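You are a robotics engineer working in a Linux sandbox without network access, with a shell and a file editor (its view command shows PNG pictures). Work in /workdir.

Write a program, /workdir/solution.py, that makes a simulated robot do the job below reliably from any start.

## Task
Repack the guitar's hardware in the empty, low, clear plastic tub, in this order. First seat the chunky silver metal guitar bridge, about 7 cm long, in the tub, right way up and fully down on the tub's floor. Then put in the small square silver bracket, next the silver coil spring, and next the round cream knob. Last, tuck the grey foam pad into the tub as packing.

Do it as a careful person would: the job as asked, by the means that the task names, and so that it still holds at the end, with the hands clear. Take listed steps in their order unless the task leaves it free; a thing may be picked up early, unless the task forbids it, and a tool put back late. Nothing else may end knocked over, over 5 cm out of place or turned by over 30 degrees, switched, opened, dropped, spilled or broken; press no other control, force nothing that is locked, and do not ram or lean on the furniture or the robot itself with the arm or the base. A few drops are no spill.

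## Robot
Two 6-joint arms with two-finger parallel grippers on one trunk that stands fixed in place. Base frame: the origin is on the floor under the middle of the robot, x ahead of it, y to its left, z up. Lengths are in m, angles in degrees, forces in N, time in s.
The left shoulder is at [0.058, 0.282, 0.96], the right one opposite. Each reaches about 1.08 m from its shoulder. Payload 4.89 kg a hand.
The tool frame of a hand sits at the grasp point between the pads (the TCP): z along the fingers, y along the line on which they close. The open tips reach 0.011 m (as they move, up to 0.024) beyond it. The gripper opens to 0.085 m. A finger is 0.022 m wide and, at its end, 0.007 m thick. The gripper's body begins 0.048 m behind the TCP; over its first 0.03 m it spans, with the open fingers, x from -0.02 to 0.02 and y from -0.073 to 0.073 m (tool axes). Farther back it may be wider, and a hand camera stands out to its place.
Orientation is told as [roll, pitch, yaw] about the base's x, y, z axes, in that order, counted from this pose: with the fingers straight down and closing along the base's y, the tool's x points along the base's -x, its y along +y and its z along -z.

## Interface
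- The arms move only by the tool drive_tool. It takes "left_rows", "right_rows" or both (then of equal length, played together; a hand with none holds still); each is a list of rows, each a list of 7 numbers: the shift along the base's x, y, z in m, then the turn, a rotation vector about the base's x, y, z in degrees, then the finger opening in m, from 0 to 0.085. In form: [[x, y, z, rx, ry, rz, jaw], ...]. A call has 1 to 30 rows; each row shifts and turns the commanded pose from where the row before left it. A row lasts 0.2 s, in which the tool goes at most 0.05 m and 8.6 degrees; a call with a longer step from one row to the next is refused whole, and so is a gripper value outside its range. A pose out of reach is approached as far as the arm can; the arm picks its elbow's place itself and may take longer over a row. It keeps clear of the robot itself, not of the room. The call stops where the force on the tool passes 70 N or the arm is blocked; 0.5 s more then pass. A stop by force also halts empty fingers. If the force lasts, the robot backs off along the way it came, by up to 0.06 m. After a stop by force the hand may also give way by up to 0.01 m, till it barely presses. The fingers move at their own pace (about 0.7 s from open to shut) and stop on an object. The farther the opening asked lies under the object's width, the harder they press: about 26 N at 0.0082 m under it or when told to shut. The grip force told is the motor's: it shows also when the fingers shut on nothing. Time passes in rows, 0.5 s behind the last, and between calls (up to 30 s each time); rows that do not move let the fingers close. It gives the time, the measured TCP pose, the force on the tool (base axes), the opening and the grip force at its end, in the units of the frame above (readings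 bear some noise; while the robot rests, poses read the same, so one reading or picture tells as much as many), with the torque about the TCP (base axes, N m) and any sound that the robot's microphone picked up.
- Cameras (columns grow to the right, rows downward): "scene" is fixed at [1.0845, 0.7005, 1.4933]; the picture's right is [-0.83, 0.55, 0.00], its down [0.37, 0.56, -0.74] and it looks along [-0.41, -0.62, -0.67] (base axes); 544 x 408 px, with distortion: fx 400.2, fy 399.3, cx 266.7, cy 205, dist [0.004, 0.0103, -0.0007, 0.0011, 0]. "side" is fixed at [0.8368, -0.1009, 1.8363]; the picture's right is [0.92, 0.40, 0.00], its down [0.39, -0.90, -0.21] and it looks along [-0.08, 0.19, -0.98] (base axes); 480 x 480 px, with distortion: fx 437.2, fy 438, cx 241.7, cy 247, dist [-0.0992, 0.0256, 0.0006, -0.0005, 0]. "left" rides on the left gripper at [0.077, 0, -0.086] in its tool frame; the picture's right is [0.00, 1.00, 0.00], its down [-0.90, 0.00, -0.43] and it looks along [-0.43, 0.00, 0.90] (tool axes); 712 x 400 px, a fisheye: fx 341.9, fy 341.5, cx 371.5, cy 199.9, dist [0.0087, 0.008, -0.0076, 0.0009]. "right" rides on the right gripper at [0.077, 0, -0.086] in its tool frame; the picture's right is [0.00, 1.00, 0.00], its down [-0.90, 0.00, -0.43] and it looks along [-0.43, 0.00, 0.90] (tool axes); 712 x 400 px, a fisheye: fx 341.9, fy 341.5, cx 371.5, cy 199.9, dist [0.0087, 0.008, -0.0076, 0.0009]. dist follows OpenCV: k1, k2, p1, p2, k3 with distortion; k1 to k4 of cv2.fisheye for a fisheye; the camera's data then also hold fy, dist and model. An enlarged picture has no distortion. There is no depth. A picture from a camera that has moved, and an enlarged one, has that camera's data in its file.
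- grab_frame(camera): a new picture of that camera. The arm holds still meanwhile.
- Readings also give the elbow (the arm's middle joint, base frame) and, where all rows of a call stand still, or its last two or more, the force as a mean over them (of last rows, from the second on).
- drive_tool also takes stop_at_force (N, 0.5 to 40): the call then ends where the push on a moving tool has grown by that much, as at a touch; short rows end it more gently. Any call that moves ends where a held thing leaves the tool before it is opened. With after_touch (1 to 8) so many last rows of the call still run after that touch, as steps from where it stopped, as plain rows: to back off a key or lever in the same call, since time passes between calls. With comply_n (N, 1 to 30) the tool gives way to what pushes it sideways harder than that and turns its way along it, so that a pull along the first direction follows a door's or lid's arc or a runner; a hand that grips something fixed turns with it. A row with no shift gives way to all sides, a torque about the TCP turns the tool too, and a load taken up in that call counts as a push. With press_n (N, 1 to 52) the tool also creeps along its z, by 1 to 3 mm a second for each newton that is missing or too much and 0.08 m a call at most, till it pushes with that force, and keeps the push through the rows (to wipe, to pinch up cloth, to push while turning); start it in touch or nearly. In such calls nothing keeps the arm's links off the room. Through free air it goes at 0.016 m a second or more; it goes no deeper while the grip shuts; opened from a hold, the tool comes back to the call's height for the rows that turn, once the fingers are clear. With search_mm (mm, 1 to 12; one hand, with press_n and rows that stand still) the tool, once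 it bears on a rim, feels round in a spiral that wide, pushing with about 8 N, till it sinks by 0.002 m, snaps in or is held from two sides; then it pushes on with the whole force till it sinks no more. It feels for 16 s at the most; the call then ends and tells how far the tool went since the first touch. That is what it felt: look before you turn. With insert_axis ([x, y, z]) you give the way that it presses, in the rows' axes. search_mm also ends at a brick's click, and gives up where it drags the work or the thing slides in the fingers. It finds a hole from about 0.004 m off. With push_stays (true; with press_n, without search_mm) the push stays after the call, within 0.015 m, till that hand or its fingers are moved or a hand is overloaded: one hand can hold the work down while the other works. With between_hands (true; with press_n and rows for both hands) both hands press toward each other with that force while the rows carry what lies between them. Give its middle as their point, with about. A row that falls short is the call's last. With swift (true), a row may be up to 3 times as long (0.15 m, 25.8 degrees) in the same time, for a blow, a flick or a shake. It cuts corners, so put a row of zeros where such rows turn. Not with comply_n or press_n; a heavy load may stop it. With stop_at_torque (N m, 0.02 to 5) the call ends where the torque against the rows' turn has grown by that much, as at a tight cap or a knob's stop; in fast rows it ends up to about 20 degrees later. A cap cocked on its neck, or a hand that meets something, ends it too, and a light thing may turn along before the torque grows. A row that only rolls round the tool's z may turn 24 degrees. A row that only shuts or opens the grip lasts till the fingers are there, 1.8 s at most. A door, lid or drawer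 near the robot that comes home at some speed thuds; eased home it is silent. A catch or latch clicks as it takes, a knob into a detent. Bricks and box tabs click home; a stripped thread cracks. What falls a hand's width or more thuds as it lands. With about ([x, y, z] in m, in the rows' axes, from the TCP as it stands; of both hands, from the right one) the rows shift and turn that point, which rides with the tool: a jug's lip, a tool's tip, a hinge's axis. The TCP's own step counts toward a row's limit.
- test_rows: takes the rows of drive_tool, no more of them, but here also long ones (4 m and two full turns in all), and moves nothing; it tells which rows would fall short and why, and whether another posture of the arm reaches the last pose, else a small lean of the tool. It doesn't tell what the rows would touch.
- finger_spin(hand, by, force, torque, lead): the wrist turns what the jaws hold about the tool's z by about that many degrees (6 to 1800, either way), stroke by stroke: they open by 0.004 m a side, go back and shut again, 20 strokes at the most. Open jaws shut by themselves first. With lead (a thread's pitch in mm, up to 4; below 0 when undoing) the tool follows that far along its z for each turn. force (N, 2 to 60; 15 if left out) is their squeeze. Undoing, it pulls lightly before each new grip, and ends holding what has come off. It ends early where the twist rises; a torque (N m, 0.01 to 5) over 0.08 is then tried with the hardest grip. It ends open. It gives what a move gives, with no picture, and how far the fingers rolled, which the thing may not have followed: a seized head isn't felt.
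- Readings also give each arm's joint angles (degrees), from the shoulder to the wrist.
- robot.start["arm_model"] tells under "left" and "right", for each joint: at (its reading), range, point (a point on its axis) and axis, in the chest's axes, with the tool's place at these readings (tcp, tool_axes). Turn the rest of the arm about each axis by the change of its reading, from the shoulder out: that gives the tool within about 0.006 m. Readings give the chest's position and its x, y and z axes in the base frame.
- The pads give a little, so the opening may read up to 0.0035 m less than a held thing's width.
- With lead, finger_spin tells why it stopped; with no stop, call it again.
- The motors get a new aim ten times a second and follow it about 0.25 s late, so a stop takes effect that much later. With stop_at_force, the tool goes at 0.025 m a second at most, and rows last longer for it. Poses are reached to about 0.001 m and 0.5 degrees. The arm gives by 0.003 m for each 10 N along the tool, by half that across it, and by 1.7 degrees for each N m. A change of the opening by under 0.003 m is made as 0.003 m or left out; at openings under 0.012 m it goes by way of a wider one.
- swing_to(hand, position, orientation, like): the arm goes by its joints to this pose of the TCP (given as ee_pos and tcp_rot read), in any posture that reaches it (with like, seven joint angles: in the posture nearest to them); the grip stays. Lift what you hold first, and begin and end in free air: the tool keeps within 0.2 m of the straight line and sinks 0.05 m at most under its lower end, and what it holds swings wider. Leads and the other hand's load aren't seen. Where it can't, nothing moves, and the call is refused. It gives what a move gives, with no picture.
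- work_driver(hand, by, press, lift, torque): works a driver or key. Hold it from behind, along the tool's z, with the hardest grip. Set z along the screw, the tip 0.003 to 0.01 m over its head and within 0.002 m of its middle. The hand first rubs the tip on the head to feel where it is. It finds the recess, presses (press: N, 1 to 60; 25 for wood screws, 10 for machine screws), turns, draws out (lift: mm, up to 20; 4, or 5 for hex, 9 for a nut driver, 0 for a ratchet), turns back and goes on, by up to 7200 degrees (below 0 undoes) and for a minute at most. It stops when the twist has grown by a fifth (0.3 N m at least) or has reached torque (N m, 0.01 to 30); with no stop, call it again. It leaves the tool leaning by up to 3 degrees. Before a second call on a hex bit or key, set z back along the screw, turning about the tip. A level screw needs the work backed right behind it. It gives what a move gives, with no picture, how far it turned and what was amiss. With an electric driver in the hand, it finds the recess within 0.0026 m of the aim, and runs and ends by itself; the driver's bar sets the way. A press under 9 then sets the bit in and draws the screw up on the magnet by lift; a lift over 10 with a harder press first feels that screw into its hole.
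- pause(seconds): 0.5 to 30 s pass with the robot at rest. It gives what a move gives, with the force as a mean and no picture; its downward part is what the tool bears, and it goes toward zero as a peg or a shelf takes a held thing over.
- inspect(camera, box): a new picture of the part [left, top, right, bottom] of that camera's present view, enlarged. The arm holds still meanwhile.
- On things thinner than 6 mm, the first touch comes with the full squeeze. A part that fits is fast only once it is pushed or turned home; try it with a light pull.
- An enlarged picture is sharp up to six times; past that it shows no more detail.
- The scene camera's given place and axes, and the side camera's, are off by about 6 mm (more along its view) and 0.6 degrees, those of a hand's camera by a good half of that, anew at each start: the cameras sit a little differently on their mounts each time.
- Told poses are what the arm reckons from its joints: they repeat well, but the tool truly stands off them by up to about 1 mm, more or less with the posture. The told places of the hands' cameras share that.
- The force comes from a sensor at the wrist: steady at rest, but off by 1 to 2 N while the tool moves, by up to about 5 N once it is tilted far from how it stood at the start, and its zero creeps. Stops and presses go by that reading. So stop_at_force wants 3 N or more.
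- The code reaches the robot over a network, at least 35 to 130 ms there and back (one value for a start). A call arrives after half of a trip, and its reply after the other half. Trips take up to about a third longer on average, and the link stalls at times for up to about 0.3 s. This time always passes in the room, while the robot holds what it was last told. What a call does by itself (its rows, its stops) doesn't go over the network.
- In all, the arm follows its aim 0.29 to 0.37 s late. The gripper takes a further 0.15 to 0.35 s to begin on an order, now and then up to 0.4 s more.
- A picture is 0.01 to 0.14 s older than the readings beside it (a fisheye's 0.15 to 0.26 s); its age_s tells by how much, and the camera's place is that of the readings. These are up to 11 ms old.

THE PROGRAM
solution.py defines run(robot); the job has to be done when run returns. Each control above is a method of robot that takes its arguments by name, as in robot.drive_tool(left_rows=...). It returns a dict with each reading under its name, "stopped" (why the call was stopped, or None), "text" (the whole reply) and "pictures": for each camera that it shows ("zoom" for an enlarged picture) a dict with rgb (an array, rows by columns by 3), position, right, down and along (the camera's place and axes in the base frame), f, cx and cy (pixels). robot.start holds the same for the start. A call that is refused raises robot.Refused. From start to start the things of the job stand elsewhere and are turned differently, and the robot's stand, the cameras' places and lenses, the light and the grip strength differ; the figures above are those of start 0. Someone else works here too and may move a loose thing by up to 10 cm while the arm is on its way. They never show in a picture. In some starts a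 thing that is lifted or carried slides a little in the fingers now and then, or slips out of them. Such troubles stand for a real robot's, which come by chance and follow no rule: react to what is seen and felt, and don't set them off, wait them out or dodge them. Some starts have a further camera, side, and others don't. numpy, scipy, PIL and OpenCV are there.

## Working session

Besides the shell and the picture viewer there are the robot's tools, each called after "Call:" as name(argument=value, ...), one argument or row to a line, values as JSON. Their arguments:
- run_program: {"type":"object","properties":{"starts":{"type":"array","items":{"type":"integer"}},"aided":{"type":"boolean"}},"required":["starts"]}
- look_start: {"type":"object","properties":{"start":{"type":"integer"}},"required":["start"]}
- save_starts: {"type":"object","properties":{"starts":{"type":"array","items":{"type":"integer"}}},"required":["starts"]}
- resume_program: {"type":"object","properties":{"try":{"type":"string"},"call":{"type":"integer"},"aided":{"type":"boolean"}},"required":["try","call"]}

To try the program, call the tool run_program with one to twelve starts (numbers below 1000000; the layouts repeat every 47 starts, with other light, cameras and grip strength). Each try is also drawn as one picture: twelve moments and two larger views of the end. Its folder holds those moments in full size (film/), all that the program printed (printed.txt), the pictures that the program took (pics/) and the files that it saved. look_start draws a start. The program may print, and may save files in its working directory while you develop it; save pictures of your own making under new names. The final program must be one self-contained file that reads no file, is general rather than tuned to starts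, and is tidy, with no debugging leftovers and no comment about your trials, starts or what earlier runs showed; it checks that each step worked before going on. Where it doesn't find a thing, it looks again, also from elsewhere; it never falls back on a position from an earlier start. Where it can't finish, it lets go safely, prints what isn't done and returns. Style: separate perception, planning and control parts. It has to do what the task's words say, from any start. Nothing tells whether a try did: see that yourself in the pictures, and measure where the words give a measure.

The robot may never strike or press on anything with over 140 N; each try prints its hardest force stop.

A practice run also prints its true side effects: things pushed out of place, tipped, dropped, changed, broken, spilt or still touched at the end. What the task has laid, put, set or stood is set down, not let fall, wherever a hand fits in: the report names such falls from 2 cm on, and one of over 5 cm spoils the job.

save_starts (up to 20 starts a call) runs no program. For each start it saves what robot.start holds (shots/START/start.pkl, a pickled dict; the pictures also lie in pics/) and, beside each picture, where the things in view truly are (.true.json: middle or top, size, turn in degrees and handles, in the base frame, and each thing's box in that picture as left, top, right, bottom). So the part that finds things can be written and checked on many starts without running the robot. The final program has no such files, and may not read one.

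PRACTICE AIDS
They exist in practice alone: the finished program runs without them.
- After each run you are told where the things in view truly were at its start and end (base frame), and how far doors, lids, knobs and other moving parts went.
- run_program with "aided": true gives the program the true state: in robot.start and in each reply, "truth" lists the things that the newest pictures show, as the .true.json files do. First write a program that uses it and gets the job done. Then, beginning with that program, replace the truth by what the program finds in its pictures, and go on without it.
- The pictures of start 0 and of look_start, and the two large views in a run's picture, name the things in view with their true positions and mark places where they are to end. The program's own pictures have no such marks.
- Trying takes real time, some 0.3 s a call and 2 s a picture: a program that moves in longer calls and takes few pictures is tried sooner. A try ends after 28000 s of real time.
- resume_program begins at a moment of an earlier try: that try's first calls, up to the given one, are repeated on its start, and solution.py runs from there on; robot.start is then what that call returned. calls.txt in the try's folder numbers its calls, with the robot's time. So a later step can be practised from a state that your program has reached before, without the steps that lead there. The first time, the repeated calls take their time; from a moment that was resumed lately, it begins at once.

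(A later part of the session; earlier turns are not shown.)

```bash
cd /workdir && ls -la . src dev && wc -l src/*.py && cat src/10_base.py
```

```text
.:
total 72
drwxr-xr-x  9 agent agent  4096 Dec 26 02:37 .
drwxr-xr-x 22 root  root   4096 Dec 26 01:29 ..
drwxr-xr-x  2 agent agent  4096 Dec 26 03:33 dev
drwxr-xr-x  2 agent agent  4096 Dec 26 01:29 pics
drwxr-xr-x 14 agent agent  4096 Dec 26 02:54 runs
drwxr-xr-x 62 agent agent  4096 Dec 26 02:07 shots
-rw-r--r--  1 agent agent 36101 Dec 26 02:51 solution.py
drwxr-xr-x  2 agent agent  4096 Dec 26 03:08 src
drwxr-xr-x  3 agent agent  4096 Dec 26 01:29 start0
drwxr-xr-x  2 agent agent  4096 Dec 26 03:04 view

dev:
total 124
drwxr-xr-x 2 agent agent 4096 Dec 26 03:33 .
drwxr-xr-x 9 agent agent 4096 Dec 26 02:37 ..
-rw-r--r-- 1 agent agent 3439 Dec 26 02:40 aided_eyes.py
-rw-r--r-- 1 agent agent  337 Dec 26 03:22 bare.py
-rw-r--r-- 1 agent agent  677 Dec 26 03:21 c2.py
-rw-r--r-- 1 agent agent 1006 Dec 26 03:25 close1.py
-rw-r--r-- 1 agent agent 1276 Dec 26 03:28 close2.py
-rw-r--r-- 1 agent agent  889 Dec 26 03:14 coarse.py
-rw-r--r-- 1 agent agent  521 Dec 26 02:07 common.py
-rw-r--r-- 1 agent agent 1358 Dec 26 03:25 data.py
-rw-r--r-- 1 agent agent 2222 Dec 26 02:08 explore_head.py
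-rw-r--r-- 1 agent agent 1524 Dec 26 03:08 fing.py
-rw-r--r-- 1 agent agent  890 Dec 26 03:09 fing2.py
-rw-r--r-- 1 agent agent  567 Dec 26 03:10 fing3.py
-rw-r--r-- 1 agent agent 2250 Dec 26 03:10 fing4.py
-rw-r--r-- 1 agent agent  861 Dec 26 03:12 geo0.py
-rw-r--r-- 1 agent agent 3034 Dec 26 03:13 geo1.py
-rw-r--r-- 1 agent agent 1279 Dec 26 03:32 in1.py
-rw-r--r-- 1 agent agent  579 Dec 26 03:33 in2.py
-rw-r--r-- 1 agent agent  689 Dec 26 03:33 in3.py
-rw-r--r-- 1 agent agent  591 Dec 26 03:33 in4.py
-rw-r--r-- 1 agent agent  540 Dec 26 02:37 load.py
-rw-r--r-- 1 agent agent  478 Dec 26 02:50 logview.py
-rw-r--r-- 1 agent agent 1935 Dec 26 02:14 meas.py
-rw-r--r-- 1 agent agent  973 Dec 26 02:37 plantest.py
-rw-r--r-- 1 agent agent  202 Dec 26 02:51 quiet.py
-rw-r--r-- 1 agent agent  693 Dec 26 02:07 reach.py
-rw-r--r-- 1 agent agent  850 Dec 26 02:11 sheet.py
-rw-r--r-- 1 agent agent  864 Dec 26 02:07 sum2.py
-rw-r--r-- 1 agent agent  524 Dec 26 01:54 tools_summary.py
-rw-r--r-- 1 agent agent 2150 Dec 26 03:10 vw.py

src:
total 76
drwxr-xr-x 2 agent agent  4096 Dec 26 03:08 .
drwxr-xr-x 9 agent agent  4096 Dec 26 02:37 ..
-rw-r--r-- 1 agent agent  7302 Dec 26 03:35 10_base.py
-rw-r--r-- 1 agent agent 24421 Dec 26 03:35 20_see.py
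-rw-r--r-- 1 agent agent 15464 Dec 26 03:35 30_plan.py
-rw-r--r-- 1 agent agent  5631 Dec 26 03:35 40_control.py
-rw-r--r-- 1 agent agent 10204 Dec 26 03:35 50_job.py
  175 src/10_base.py
  449 src/20_see.py
  306 src/30_plan.py
  139 src/40_control.py
  237 src/50_job.py
 1306 total
"""Repack the guitar's hardware in the clear tub: bridge, bracket, spring, knob, foam pad.

Parts: shapes and geometry, perception, planning, control, and the job that ties them together.
Lengths are in metres and angles in degrees. A pose is a 4 x 4 matrix; most helpers also take stacks.
"""
from contextlib import suppress
from dataclasses import dataclass, replace
from functools import cached_property
from itertools import product

import cv2
import numpy as np
from scipy import ndimage
from scipy.spatial.transform import Rotation

# ======================================================================================
# Shapes and geometry
# ======================================================================================

MM = 0.001
BENCH_Z = 0.80
SIDE = {"left": 1, "right": -1}
FINGERS_DOWN = np.diag([-1.0, 1.0, -1.0, 1.0])
WIDE_OPEN = 0.085
ORDER = ("bridge", "bracket", "spring", "knob", "pad")

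# A thing's frame lies in the middle of its underside, x along its length, z up.
SIZE = {
    "tub": (107 * MM, 94 * MM, 48 * MM),
    "bridge": (72 * MM, 34 * MM, 21.5 * MM),
    "bracket": (24 * MM, 21 * MM, 3.7 * MM),
    "spring": (40 * MM, 8 * MM, 8 * MM),
    "knob": (24 * MM, 24 * MM, 12.3 * MM),
    "pad": (59.5 * MM, 39 * MM, 28 * MM),
}
TUB_FLOOR = 3 * MM                       # height of the tub's floor over the bench
TUB_INSIDE = (79.4 * MM, 65.4 * MM)      # at the floor
TUB_CORNER = 14 * MM                     # radius of the floor's corners
TUB_TAPER = 0.186                        # outward lean of the walls
BLOCK = (66 * MM, 26 * MM, 11 * MM)      # the block on which the bridge stands
PLATE_TOP = 13.5 * MM                    # the bridge's plate lies on the block
LIP_Y, LIP_THICKNESS = 16 * MM, 2 * MM   # the lip stands on the plate's +y edge


@dataclass
class Thing:
    name: str
    pose: np.ndarray
    size: tuple
    score: float = 1.0     # how well it was seen; zero while its place is unknown

    @property
    def place(self):
        return self.pose[:3, 3]

    @property
    def middle(self):
        return move_points(self.pose, [0, 0, self.size[2] / 2])


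def shift(x=0.0, y=0.0, z=0.0):
    x, y, z = np.broadcast_arrays(x, y, z)
    pose = np.tile(np.eye(4), x.shape + (1, 1))
    pose[..., :3, 3] = np.stack([x, y, z], -1)
    return pose


def turn(axis, degrees):
    angle = np.radians(degrees)
    i, j = {"x": (1, 2), "y": (2, 0), "z": (0, 1)}[axis]
    pose = np.tile(np.eye(4), np.shape(angle) + (1, 1))
    pose[..., i, i] = pose[..., j, j] = np.cos(angle)
    pose[..., j, i], pose[..., i, j] = np.sin(angle), -np.sin(angle)
    return pose


def nudge(offset, rotation):
    """The pose that shifts by an offset and turns by a rotation vector."""
    pose = shift(*offset)
    pose[:3, :3] = Rotation.from_rotvec(rotation, degrees=True).as_matrix()
    return pose


def step_between(a, b):
    """Shift and rotation vector, in base axes, that lead from pose a to pose b."""
    return b[:3, 3] - a[:3, 3], Rotation.from_matrix(b[:3, :3] @ a[:3, :3].T).as_rotvec(degrees=True)


def is_near(a, b, distance, degrees):
    offset, rotation = step_between(a, b)
    return np.linalg.norm(offset) < distance and np.linalg.norm(rotation) < degrees


def move_points(pose, points):
    points = np.asarray(points, float)
    if points.ndim == 1:
        return pose[..., :3, :3] @ points + pose[..., :3, 3]
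    return points @ np.swapaxes(pose[..., :3, :3], -1, -2) + pose[..., None, :3, 3]


def yaw_of(pose):
    return np.degrees(np.arctan2(pose[..., 1, 0], pose[..., 0, 0]))


def tilt_of(pose):
    return np.degrees(np.arccos(np.clip(pose[..., 2, 2], -1, 1)))


def outside_by(x, y, length, width, radius=0.0):
    """Signed distance from a rounded rectangle that lies round the origin."""
    dx, dy = np.abs(x) - length / 2 + radius, np.abs(y) - width / 2 + radius
    return np.hypot(np.maximum(dx, 0), np.maximum(dy, 0)) + np.minimum(np.maximum(dx, dy), 0) - radius


def polyline(corners, spacing):
    """Points along the straight pieces between the corners."""
    corners = np.asarray(corners, float)
    pieces = [np.linspace(a, b, int(np.linalg.norm(b - a) / spacing) + 1, endpoint=False)
              for a, b in zip(corners, corners[1:])]
    return np.vstack(pieces + [corners[-1:]])


def rounded_rectangle(length, width, radius, z, spacing):
    """Points on a level rounded rectangle, anticlockwise, the first repeated at the end."""
    corners = []
    for quarter, (sx, sy) in enumerate(((1, 1), (-1, 1), (-1, -1), (1, -1))):
        angles = (quarter + np.linspace(0, 1, int(1.6 * radius / spacing) + 2)) * np.pi / 2
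        corners += [(sx * (length / 2 - radius) + radius * np.cos(a),
                     sy * (width / 2 - radius) + radius * np.sin(a), z) for a in angles]
    points = polyline(corners + corners[:1], spacing)
    return points[np.r_[True, np.linalg.norm(np.diff(points, axis=0), axis=1) > 1e-7]]


def tool_in(reading, hand):
    """The tool's pose as a reading of the robot tells it."""
    pose = shift(*reading[hand + "_ee_pos"])
    pose[:3, :3] = Rotation.from_euler("xyz", reading[hand + "_tcp_rot"], degrees=True).as_matrix()
    return pose @ FINGERS_DOWN


def tip_reach(opening):
    """How far the finger tips stand beyond the TCP: they swing on links as they close."""
    return np.sqrt(0.0575 ** 2 - (opening / 2 - 0.0057) ** 2) - 0.033


def gripper_points(opening):
    """Points on the gripper's edges, in the tool frame: whatever it meets, one of them meets too."""
    half, tip = opening / 2 / MM, tip_reach(opening) / MM
    pad = [(11, 0, 37), (11, 0, 0), (11, 7.5, 0), (11, 7.5, 37)]
    back = [(7.5, 12, 6), (7.5, 14.3, 10), (7.5, 14.5, 37), (9, 23, 42), (13, 31, 46), (13, 35, 52)]
    lines = [pad, back, [(13.5, 0, 42), (13.5, 12, 42)]]
    lines += [[(0, y, s), (x, y, s)] for x, y, s in (pad[1], pad[2], back[0], back[1], back[4])]
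    finger = np.vstack([polyline([(x, half + y, tip - s) for x, y, s in line], 4) for line in lines])
    links = np.vstack([polyline([(13, half + 35, tip - 52), (13, 70, -72)], 6),
                       polyline([(19, half + 6, tip - 60), (20, 25, -48), (20, 0, -48)], 8)])
    quarter = np.vstack([finger, links])
    boxes = [(x, y, z) for y in (-16, 0, 16) for x, z in ((65, -93), (86, -83), (100, -108), (-55, -82))]
    return np.vstack([quarter * [sx, sy, 1] for sx in (1, -1) for sy in (1, -1)] + [boxes]) * MM


def underside_points(thing):
    """Points on the edges with which a thing would meet what lies below it, in its own frame."""
    length, width, height = thing.size
    rings = {
        "bridge": [(*BLOCK[:2], 0, 0), (length, width, 0, BLOCK[2])],
        "spring": [(length, 0.1 * MM, 0, 0), (length, width, 0, height / 2)],
        "pad": [(length - 3 * MM, width - 3 * MM, 3 * MM, 0), (length / 2, width / 2, 0, 0)],  # its edges give way
        "knob": [(0.76 * length, 0.76 * width, 0.38 * width, 0), (length, width, width / 2, 0.75 * height)],
    }.get(thing.name, [(length, width, 0, 0), (length / 2, width / 2, 0, 0)])
    return np.vstack([rounded_rectangle(*ring, 5 * MM) for ring in rings])


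def is_in_tub(point, tub):
    x, y, z = move_points(np.linalg.inv(tub.pose), point)
    return outside_by(x, y, *TUB_INSIDE, TUB_CORNER) < TUB_TAPER * (z - TUB_FLOOR) and z < tub.size[2]
```

```bash
cd /workdir && sed -n 1,420p src/20_see.py
```

```text
# ======================================================================================
# Perception
# ======================================================================================

FAINT = 0.04   # a change of log brightness per pixel below which an edge hardly counts


def unit(vectors):
    return vectors / np.maximum(np.linalg.norm(vectors, axis=-1, keepdims=True), 1e-12)


def sample(image, pixels):
    """The image's values at pixels given as rows by columns by 2; zero outside it."""
    return cv2.remap(image, np.clip(pixels, -9, 9999).astype(np.float32), None, cv2.INTER_LINEAR)


class View:
    """A picture with its camera, whose x points to the right, y down and z along its view."""

    def __init__(self, rgb, pose, lens, clear=None):
        self.rgb, self.pose, self.lens = rgb.astype(np.float32), pose, lens
        self.clear = np.ones(rgb.shape[:2], np.float32) if clear is None else clear

    @classmethod
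    def of(cls, picture, mount=np.eye(4)):
        pose = shift(*picture["position"])
        pose[:3, :3] = Rotation.from_matrix(np.array([picture["right"], picture["down"], picture["along"]]).T).as_matrix()
        return cls(picture["rgb"], pose @ mount, picture)

    @property
    def place(self):
        return self.pose[:3, 3]

    def project(self, points):
        x, y, z = np.moveaxis((points - self.place) @ self.pose[:3, :3], -1, 0)
        x, y = x / np.maximum(z, 1e-3), y / np.maximum(z, 1e-3)
        r2, k = np.maximum(x * x + y * y, 1e-12), self.lens.get("dist")
        if self.lens.get("model") == "fisheye":
            angle = np.arctan(np.sqrt(r2))
            gain = angle * np.polyval([*k[::-1], 1], angle ** 2) / np.sqrt(r2)
            x, y = x * gain, y * gain
        elif k is not None:
            gain = np.polyval([k[4], k[1], k[0], 1], np.minimum(r2, 1.5))
            x, y = x * gain + 2 * k[2] * x * y + k[3] * (r2 + 2 * x * x), y * gain + 2 * k[3] * x * y + k[2] * (r2 + 2 * y * y)
        return np.stack([self.lens["f"] * x + self.lens["cx"], self.lens.get("fy", self.lens["f"]) * y + self.lens["cy"]], -1)

    def pixel_size(self, point):
        """The length that one pixel covers at a point."""
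        return (point - self.place) @ self.pose[:3, 2] / self.lens["f"] if "model" not in self.lens \
            else np.linalg.norm(point - self.place) / self.lens["f"]

    def shows(self, points):
        return sample(self.clear, self.project(points)[None])[0] > 0.99

    def hide(self, points):
        """Leaves out what lies behind the hull of the points."""
        hull = cv2.convexHull(np.rint(np.clip(self.project(points), -5000, 5000)).astype(np.int32))
        cv2.fillConvexPoly(self.clear, hull, 0)

    def redrawn(self, middle, half, cell, axes):
        """The surroundings of a point as the camera would see them if it were turned to these axes."""
        nx, ny = np.broadcast_to(np.ceil(np.divide(half, cell)).astype(int), 2)
        grid = np.stack(np.meshgrid(np.arange(-nx, nx + 1), np.arange(-ny, ny + 1)), -1)
        pixels = self.project(middle + cell * grid @ axes[:3, :2].T)
        smooth = cv2.GaussianBlur(self.rgb, None, max(0.35 * cell / self.pixel_size(middle), 0.1))
        x, y, z = (middle - self.place) @ axes[:3, :3] / cell
        return View(sample(smooth, pixels), shift(*self.place) @ axes, {"f": z, "cx": nx - x, "cy": ny - y}, sample(self.clear, pixels))

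    def from_above(self, middle, half, cell):
        return self.redrawn(middle, half, cell, turn("x", 180))

    def facing(self, middle, half, cell):
        x, y, z = middle - self.place
        return self.redrawn(middle, half, cell, turn("z", np.degrees(np.arctan2(y, x))) @ turn("y", np.degrees(np.arctan2(np.hypot(x, y), z))))

    @cached_property
    def slopes(self):
        """The gradient of the log brightness."""
        shade = cv2.GaussianBlur(np.log(self.rgb.mean(-1) + 10), None, 0.7)
        slopes = np.dstack([cv2.Sobel(shade, cv2.CV_32F, *order, scale=1 / 8) for order in ((1, 0), (0, 1))])
        return slopes * (cv2.erode(self.clear, np.ones((5, 5))) > 0.99)[..., None]

    @cached_property
    def edges(self):
        """The gradient, at about unit length wherever there is a clear edge."""
        return self.slopes / np.sqrt(np.sum(self.slopes ** 2, -1, keepdims=True) + FAINT ** 2)


class Outline:
    """The edges by which a shape is known: lines, each with its bright side on its left as one looks at it.

    A line with a radius stands for the right-hand side of a round rod along it.
    """

    def __init__(self, *lines):
        lines = [line if isinstance(line, tuple) else (line, 0.0) for line in lines]
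        self.points = np.vstack([(line[1:] + line[:-1]) / 2 for line, _ in lines])
        self.tangents = np.vstack([unit(np.diff(line, axis=0)) for line, _ in lines])
        self.radii = np.concatenate([np.full(len(line) - 1, radius) for line, radius in lines])
        self.parts = np.concatenate([np.full(len(line) - 1, i) for i, (line, _) in enumerate(lines)])

    def trace(self, view, pose):
        """Where the edges lie in a view, and the directions toward their bright sides."""
        points, tangents = move_points(pose, self.points), self.tangents @ np.swapaxes(pose[..., :3, :3], -1, -2)
        points = points - self.radii[:, None] * unit(np.cross(view.place - points, tangents))
        pixels = view.project(points)
        along = unit(view.project(points + 0.1 * MM * tangents) - pixels)
        return pixels, along[..., ::-1] * [1, -1]

    def best_of(self, view, poses):
        """The one of the poses at which the outline best follows the picture's edges."""
        pixels, normals = self.trace(view, poses)
        return poses[np.sum(sample(view.edges, pixels) * normals, (1, 2)).argmax()]

    def probe(self, view, pose, reach):
        """For each point: how far off, in pixels, the best edge within reach lies, and how clear it is."""
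        pixels, normals = self.trace(view, pose)
        steps = np.arange(-np.ceil(reach) - 1, np.ceil(reach) + 1.1, 0.5)
        found = sample(view.slopes, pixels[:, None] + steps[:, None] * normals[:, None])
        slope = np.sum(found * normals[:, None], -1)
        clarity = np.maximum(slope, 0) ** 3 / (np.sum(found ** 2, -1) + FAINT ** 2) ** 1.5
        before, here, after = slope[:, :-2], slope[:, 1:-1], slope[:, 2:]
        merit = ((here > before) & (here >= after)) * clarity[:, 1:-1] * np.exp(-0.5 * (steps[1:-1] / reach) ** 2)
        rows, best = np.arange(len(pixels)), merit.argmax(1)
        between = (after - before)[rows, best] / np.maximum(2 * (2 * here - before - after)[rows, best], 1e-6)
        return steps[best + 1] + 0.5 * np.clip(between, -0.5, 0.5), np.where(merit.any(1), clarity[rows, best + 1], 0)

    def fit(self, view, pose, free, reaches=(4, 3, 2, 1.5)):
        """Moves the pose until the outline lies on the picture's edges.

        The rows of free are the ways in which it may move: a shift and a rotation vector, in its own frame.
        """
        for reach in reaches:
            pixels, normals = self.trace(view, pose)
            offsets, clarity = self.probe(view, pose, reach)
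            effects = np.stack([np.sum((self.trace(view, pose @ nudge(way[:3], way[3:]))[0] - pixels) * normals, -1)
                                for way in free], -1)
            amounts = np.zeros(len(free))
            for spread in (reach, reach / 2, reach / 3, reach / 3):
                weighted = effects.T * clarity / (1 + ((effects @ amounts - offsets) / spread) ** 2)
                amounts = np.linalg.solve(weighted @ effects + 0.05 * np.eye(len(free)), weighted @ offsets)
            way = amounts @ free
            pose = pose @ nudge(way[:3], way[3:])
        return pose

    def score(self, view, pose, reach=1.5):
        """How much of the outline shows as an edge, from 0 to 1; what is hidden counts little."""
        offsets, clarity = self.probe(view, pose, reach)
        clear = sample(view.clear, self.trace(view, pose)[0][None])[0] > 0.99
        return np.sum(clarity * (np.abs(offsets) < reach)) / (clear.sum() + 0.15 * (~clear).sum())

    def search(self, view, pose, yaws, count):
        """The best places for the outline in a view from above: (pose, score) pairs, level with the given pose."""
        top = pose[:3, 3] + [0, 0, np.median(move_points(pose, self.points)[:, 2]) - pose[2, 3]]
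        cell, origin = view.pixel_size(top), view.project(top)
        traces = [self.trace(view, shift(*pose[:3, 3]) @ turn("z", yaw) @ shift(*-pose[:3, 3]) @ pose) for yaw in yaws]
        half = int(max(np.abs(pixels - origin).max() for pixels, _ in traces)) + 2
        edges = cv2.copyMakeBorder(view.edges, half, half, half, half, cv2.BORDER_CONSTANT)
        scores = []
        for pixels, normals in traces:
            stencil = np.zeros((2 * half + 1, 2 * half + 1, 2), np.float32)
            np.add.at(stencil, tuple(np.rint(pixels - origin + half).astype(int).T[::-1]), normals / len(normals))
            scores.append(cv2.matchTemplate(edges, stencil, cv2.TM_CCORR))
        best, which = np.max(scores, 0), np.argmax(scores, 0)
        rows, columns = np.nonzero(best == ndimage.maximum_filter(best, max(half // 2, 3)))
        hits = []
        for i in np.argsort(-best[rows, columns])[:count]:
            place = pose[:3, 3] + [cell * (columns[i] - origin[0]), cell * (origin[1] - rows[i]), 0]
            hits.append((shift(*place) @ turn("z", yaws[which[rows[i], columns[i]]]) @ shift(*-pose[:3, 3]) @ pose,
                         best[rows[i], columns[i]]))
        return hits


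WAYS = np.diag([MM, MM, MM, 1, 1, 1])
SLIDING, SHIFTING, LEVEL = WAYS[[0, 1, 5]], WAYS[:3], WAYS[[0, 1, 2, 5]]


def circle(x, y, z, radius, spacing):
    """Points on a level circle, anticlockwise."""
    angles = np.linspace(0, 2 * np.pi, max(int(2 * np.pi * radius / spacing), 8) + 1)
    return np.stack([x + radius * np.cos(angles), y + radius * np.sin(angles), z + 0 * angles], -1)


def finger_outline(opening):
    """The dark pads and their lighter side faces, as the hand's camera sees them."""
    pieces = [[(-11, 0.4, 34), (-11, 0.4, 3)], [(-8, 0.4, -0.4), (8, 0.4, -0.4)], [(11, 1.7, 2), (11, 1.7, 35)],
              [(11, 7, 35), (11, 7, 10)], [(11, 2, 37.4), (11, 6.5, 37.4)]]
    lines = [polyline([(x, opening / 2 / MM + y, tip_reach(opening) / MM - s) for x, y, s in piece], 1) * MM for piece in pieces]
    return Outline(*lines, *(line[::-1] * [1, -1, 1] for line in lines))


def calibrate_mount(picture, tool, opening):
    """How a hand's camera truly sits against its told place, from where its picture shows the fingers."""
    view, outline = View.of(picture), finger_outline(opening)
    offsets = np.array(list(product(range(-9, 10), range(-9, 10), range(-14, 15, 2)))) * MM @ view.pose[:3, :3].T
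    seen = outline.fit(view, outline.best_of(view, shift(*offsets.T) @ tool), SHIFTING)
    if outline.score(view, seen) < 0.55:
        return np.eye(4)
    return np.linalg.inv(view.pose) @ tool @ np.linalg.inv(seen) @ view.pose


def outline_of(name, size):
    """The edges of a thing as it lies, seen from above."""
    length, width, height = size
    if name == "tub":
        outer = rounded_rectangle(105.9 * MM, 92.4 * MM, 19.9 * MM, 47.5 * MM, 2 * MM)
        inner = rounded_rectangle(98.9 * MM, 85.3 * MM, 17.6 * MM, 47.5 * MM, 2 * MM)
        return Outline((outer, 0.8 * MM), (inner[::-1], 0.5 * MM))
    if name == "bridge":
        x, y, z = length / 2, width / 2, PLATE_TOP + 0.5 * MM
        sides = [[(-x, y - 5 * MM, z), (-x, -y, z)], [(-x, -y, z), (x, -y, z)], [(x, -y, z), (x, y - 5 * MM, z)],
                 [(x, y, height - 0.5 * MM), (-x, y, height - 0.5 * MM)]]
        holes = np.vstack([circle(10.75 * MM * i, -9 * MM, z, 1.75 * MM, MM)[::-1] for i in np.arange(-2.5, 3)])
        return Outline(*(polyline(side, 1.5 * MM) for side in sides), *np.split(holes, 6))
    if name == "bracket":
        return Outline(rounded_rectangle(length, width, 2.7 * MM, height, MM), circle(0, 0, height, 3.5 * MM, 0.7 * MM)[::-1])
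    if name == "knob":
        return Outline(circle(0, 0, height, 12.1 * MM, 1.2 * MM), circle(0, 0, height, 8.7 * MM, 1.2 * MM)[::-1],
                       circle(0, 0, height - MM, 4.35 * MM, 1.2 * MM), circle(0, 0, height - MM, 2.7 * MM, 1.2 * MM)[::-1])
    if name == "spring":
        axis = polyline([(-length / 2, 0, height / 2), (length / 2, 0, height / 2)], 1.2 * MM)
        end = polyline([(length / 2, -2 * MM, height / 2), (length / 2, 2 * MM, height / 2)], 0.8 * MM)
        return Outline((axis, 3.3 * MM), (axis[::-1], 3.3 * MM), (end, MM), (end * [-1, -1, 1], MM))
    return Outline(rounded_rectangle(length, width, 1.7 * MM, height, 1.5 * MM))


# For each thing: the size of a pixel at which it is best measured, the turn after which it looks the same,
# and the score from which a fit is believed.
DETAIL = {"tub": 0.6 * MM, "bridge": 0.5 * MM, "bracket": 0.4 * MM, "spring": 1.0 * MM, "knob": 0.4 * MM, "pad": 0.9 * MM}
SYMMETRY = {"tub": 180, "bridge": 360, "bracket": 180, "spring": 180, "knob": 0, "pad": 180}
SURE = {"tub": 0.5, "bridge": 0.65, "bracket": 0.72, "spring": 0.55, "knob": 0.6, "pad": 0.68}


def spot(view, thing, half, count):
    """Rough places, best first, where a view may show the thing, within a rectangle round its present pose."""
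    outline = outline_of(thing.name, thing.size)
    top = thing.place + [0, 0, np.median(outline.points[:, 2])]
    cell = max(2 * DETAIL[thing.name], 0.75 * view.pixel_size(top))
    above = view.from_above(top, np.add(half, 0.6 * thing.size[0]), cell)
    steps = max(int(np.radians(SYMMETRY[thing.name]) * thing.size[0] / (4 * cell)), 1)
    yaws = np.linspace(-0.5, 0.5, steps, endpoint=False) * SYMMETRY[thing.name]
    return [replace(thing, pose=pose, score=score) for pose, score in outline.search(above, thing.pose, yaws, count)]


def shows_coils(view, spring):
    """Whether the brightness along a spring's back rises and falls at the pitch of its coils."""
    x, y = np.meshgrid(np.linspace(-16, 16, 160), (-1.5, 0, 1.5))
    pixels = view.project(move_points(spring.pose, np.stack([x, y, 0 * x + 6], -1) * MM))
    shade = np.log(sample(view.rgb, pixels).mean(-1) + 10)
    waves = np.abs(np.fft.rfft((shade - shade.mean(1, keepdims=True)) * np.hanning(160))).mean(0) / 40
    return waves[18:25].max() > 0.02


def measure(view, thing, free=SLIDING):
    """The thing moved to where its outline fits the view, with the fit's score."""
    outline, pixel = outline_of(thing.name, thing.size), view.pixel_size(thing.middle)
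    cell = max(DETAIL[thing.name], 0.75 * pixel)
    close = view.facing(thing.middle, 0.75 * thing.size[0] + 8 * MM, cell)
    pose = outline.fit(close, thing.pose, free)
    hops = np.array(list(product(range(-6, 7), repeat=2))) * 1.3 * cell
    pose = outline.fit(close, outline.best_of(close, pose @ shift(*hops.T)), free, reaches=(2.5, 2, 1.5))
    thing = replace(thing, pose=pose, score=outline.score(close, pose))
    if thing.name == "spring" and pixel < 0.3 * MM and not shows_coils(view, thing):
        thing.score /= 2
    return thing


def recognise(view, guesses, half, free=SLIDING):
    """The best fit within a distance of any of the guesses, or None if that is not the thing."""
    fits = [measure(view, hit, free) for guess in guesses for hit in spot(view, guess, half, 3)]
    best = max(fits, key=lambda fit: fit.score)
    return best if best.score > SURE[best.name] else None


WORK_MIDDLE, WORK_HALF = np.array([0.88, 0.0, BENCH_Z]), np.array([0.26, 0.62])


class BareBench:
    """Where a view shows the bench's top with nothing on it."""

    CELL = 2.5 * MM

    def __init__(self, view):
        self.above = view.from_above(WORK_MIDDLE, WORK_HALF + 0.05, self.CELL)
        shade = cv2.GaussianBlur(np.log(self.above.rgb + 10), None, 1.2)
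        tint = shade - shade.mean(-1, keepdims=True)
        core = self._disc(WORK_MIDDLE, (0.08, 0.35)) & (self.above.clear > 0.99)
        plain = np.linalg.norm(tint - np.median(tint[core], 0), axis=-1) < 0.07 if core.any() else core
        plain &= (np.linalg.norm(self.above.slopes, axis=-1) < 0.045) & (self.above.clear > 0.99)
        patches, _ = ndimage.label(ndimage.binary_opening(plain, iterations=2))
        self.mask = (patches > 0) & (patches == np.bincount(patches[core & (patches > 0)], minlength=1).argmax())
        if self.mask.any():  # whatever looks like bench beyond its front edge is not
            self.mask[:, :int(np.median(self.mask.argmax(1)[self.mask.any(1)]))] = False

    def _disc(self, middle, half):
        rows, columns = np.indices(self.above.clear.shape)
        (column, row), (rx, ry) = self.above.project(middle), np.broadcast_to(half, 2) / self.CELL
        return np.hypot((columns - column) / rx, (rows - row) / ry) < 1

    def share_round(self, thing):
        """How much of a thing's nearest surroundings is bare bench."""
        return self.mask[self._disc(np.append(thing.place[:2], BENCH_Z), thing.size[0] / 2 + 15 * MM)].mean()

    def room_at(self, x, y):
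        """The distance from each point to the nearest that is not bare."""
        room = (ndimage.distance_transform_edt(self.mask) * self.CELL).astype(np.float32)
        return sample(room, self.above.project(np.stack([x, y, 0 * x + BENCH_Z], -1))[None])[0]


def hide_gripper(view, tool, opening):
    points = gripper_points(opening)
    _, y, z = points.T
    knuckle = tip_reach(opening) - 38 * MM
    for side, (low, high) in product((1, -1), ((knuckle, 1), (-0.075, knuckle + 4 * MM))):
        view.hide(move_points(tool, points[(side * y >= 0) & (z > low) & (z < high)]))


def hide_thing(view, thing):
    view.hide(move_points(thing.pose, np.array(list(product((-0.55, 0.55), (-0.55, 0.55), (0, 1)))) * thing.size))


def unseen(name):
    return Thing(name, shift(*WORK_MIDDLE), SIZE[name], score=0)


def on_bench(thing):
    """The thing lying level on the bench under its present place."""
    return replace(thing, pose=shift(*thing.place[:2], BENCH_Z) @ turn("z", yaw_of(thing.pose)))


def ways_to_lie(thing):
    """The thing on the bench; the pad also on its other faces."""
    length, width, height = SIZE[thing.name]
    sizes = [(length, width, height)] + [(length, height, width), (width, height, length)] * (thing.name == "pad")
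    return [replace(on_bench(thing), size=size) for size in sizes]


def bridge_in_tub(view, bridge, tub):
    """The bridge as a view shows it in the tub, with its true height and tilt, or None."""
    guesses = [replace(bridge, pose=shift(*tub.place[:2], BENCH_Z + TUB_FLOOR + z) @ turn("z", yaw_of(tub.pose)) @ turn("y", pitch))
               for z, pitch in ((0, 0), (8 * MM, -14), (8 * MM, 14))]
    for some in (guesses[:1], guesses[1:]):
        found = recognise(view, some, 0.03, WAYS)
        if found and is_in_tub(found.middle, tub):
            return found
    return None


def is_seated(bridge):
    return tilt_of(bridge.pose) < 3 and bridge.place[2] < BENCH_Z + TUB_FLOOR + 3.5 * MM


def offset_in(views, things):
    """By how much the views, on the whole, show the things beside their known places."""
    offsets = [hit.place - thing.place for view in views for thing in things if view.shows(thing.middle[None])[0]
               for hit in spot(view, thing, 0.045, 1) if hit.score > SURE[thing.name] + 0.05]
    return np.median(offsets, 0) if offsets else np.zeros(3)


class Eyes:
    """All looking. Fixed cameras find things; a hand's camera measures them."""

    def __init__(self, robot):
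        self.robot, start = robot, robot.start
        self.pictures = dict(start["pictures"])
        self.fixed = [camera for camera in ("side", "scene") if camera in self.pictures]
        self.mounts = {camera: np.eye(4) for camera in self.fixed}
        self.in_tool = {}
        for hand in SIDE:
            tool = tool_in(start, hand)
            self.mounts[hand] = calibrate_mount(self.pictures[hand], tool, start[hand + "_grip_width"])
            self.in_tool[hand] = np.linalg.inv(tool) @ View.of(self.pictures[hand]).pose

    def _view(self, camera, picture, arm=None):
        view = View.of(picture, self.mounts[camera])
        if arm:
            hide_gripper(view, arm.pose, arm.width)
        return view

    def whole(self, camera, arm=None):
        self.pictures[camera] = self.robot.grab_frame(camera=camera)["pictures"][camera]
        return self._view(camera, self.pictures[camera], arm)

    def enlarged(self, camera, middle, radius, arm=None):
        """A view of the surroundings of a point, or None if they are out of the camera's sight."""
        view = self._view(camera, self.pictures[camera])
        if arm:
            view.pose = arm.pose @ self.in_tool[camera] @ self.mounts[camera]
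        pixel, reach = view.project(middle), radius / view.pixel_size(middle)
        box = np.clip([pixel - reach, pixel + reach], 0, np.subtract(view.clear.shape[::-1], 1)).astype(int)
        if (box[1] - box[0]).min() < max(0.7 * reach, 12):
            return None
        return self._view(camera, self.robot.inspect(camera=camera, box=box.ravel().tolist())["pictures"]["zoom"], arm)

    def _search(self, camera, view, sought, known, arm=None):
        """Tries the likeliest places in a whole view, each in an enlarged picture."""
        name, bare = sought.name, BareBench(view)
        guesses = ways_to_lie(replace(sought, pose=shift(*WORK_MIDDLE) @ turn("z", yaw_of(sought.pose))))
        hits = [hit for guess in guesses for hit in spot(view, guess, WORK_HALF, 8)
                if all(np.linalg.norm(hit.place - other.place) > 0.3 * other.size[1] + 5 * MM for other in known)]
        merits = np.array([hit.score * min(0.5 + 3 * bare.share_round(hit), 1) for hit in hits])
        for i in np.argsort(-merits)[:3]:
            if merits[i] < 0.65 * SURE[name] or name == "spring" and merits[i] < 0.8 * hits[i].score:
                break
            zoom = self.enlarged(camera, hits[i].middle, hits[i].size[0] / 2 + 0.04, arm)
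            thing = zoom and recognise(zoom, [hits[i]], 0.015, LEVEL if name == "tub" else SLIDING)
            if thing:
                return replace(thing, pose=shift(*hits[i].place) @ turn("z", yaw_of(thing.pose)))
        return None

    def survey(self):
        """The things that the first fixed camera shows; the hands' cameras then set all fixed ones right."""
        views = {camera: self._view(camera, picture) for camera, picture in self.pictures.items()}
        things = []
        for name in ("tub", "bridge", "knob", "bracket", "pad", "spring"):
            things += filter(None, [self._search(self.fixed[0], views[self.fixed[0]], unseen(name), things)])
        offset = offset_in([views[hand] for hand in SIDE], things)
        things = [replace(thing, pose=shift(*offset) @ thing.pose) for thing in things]
```

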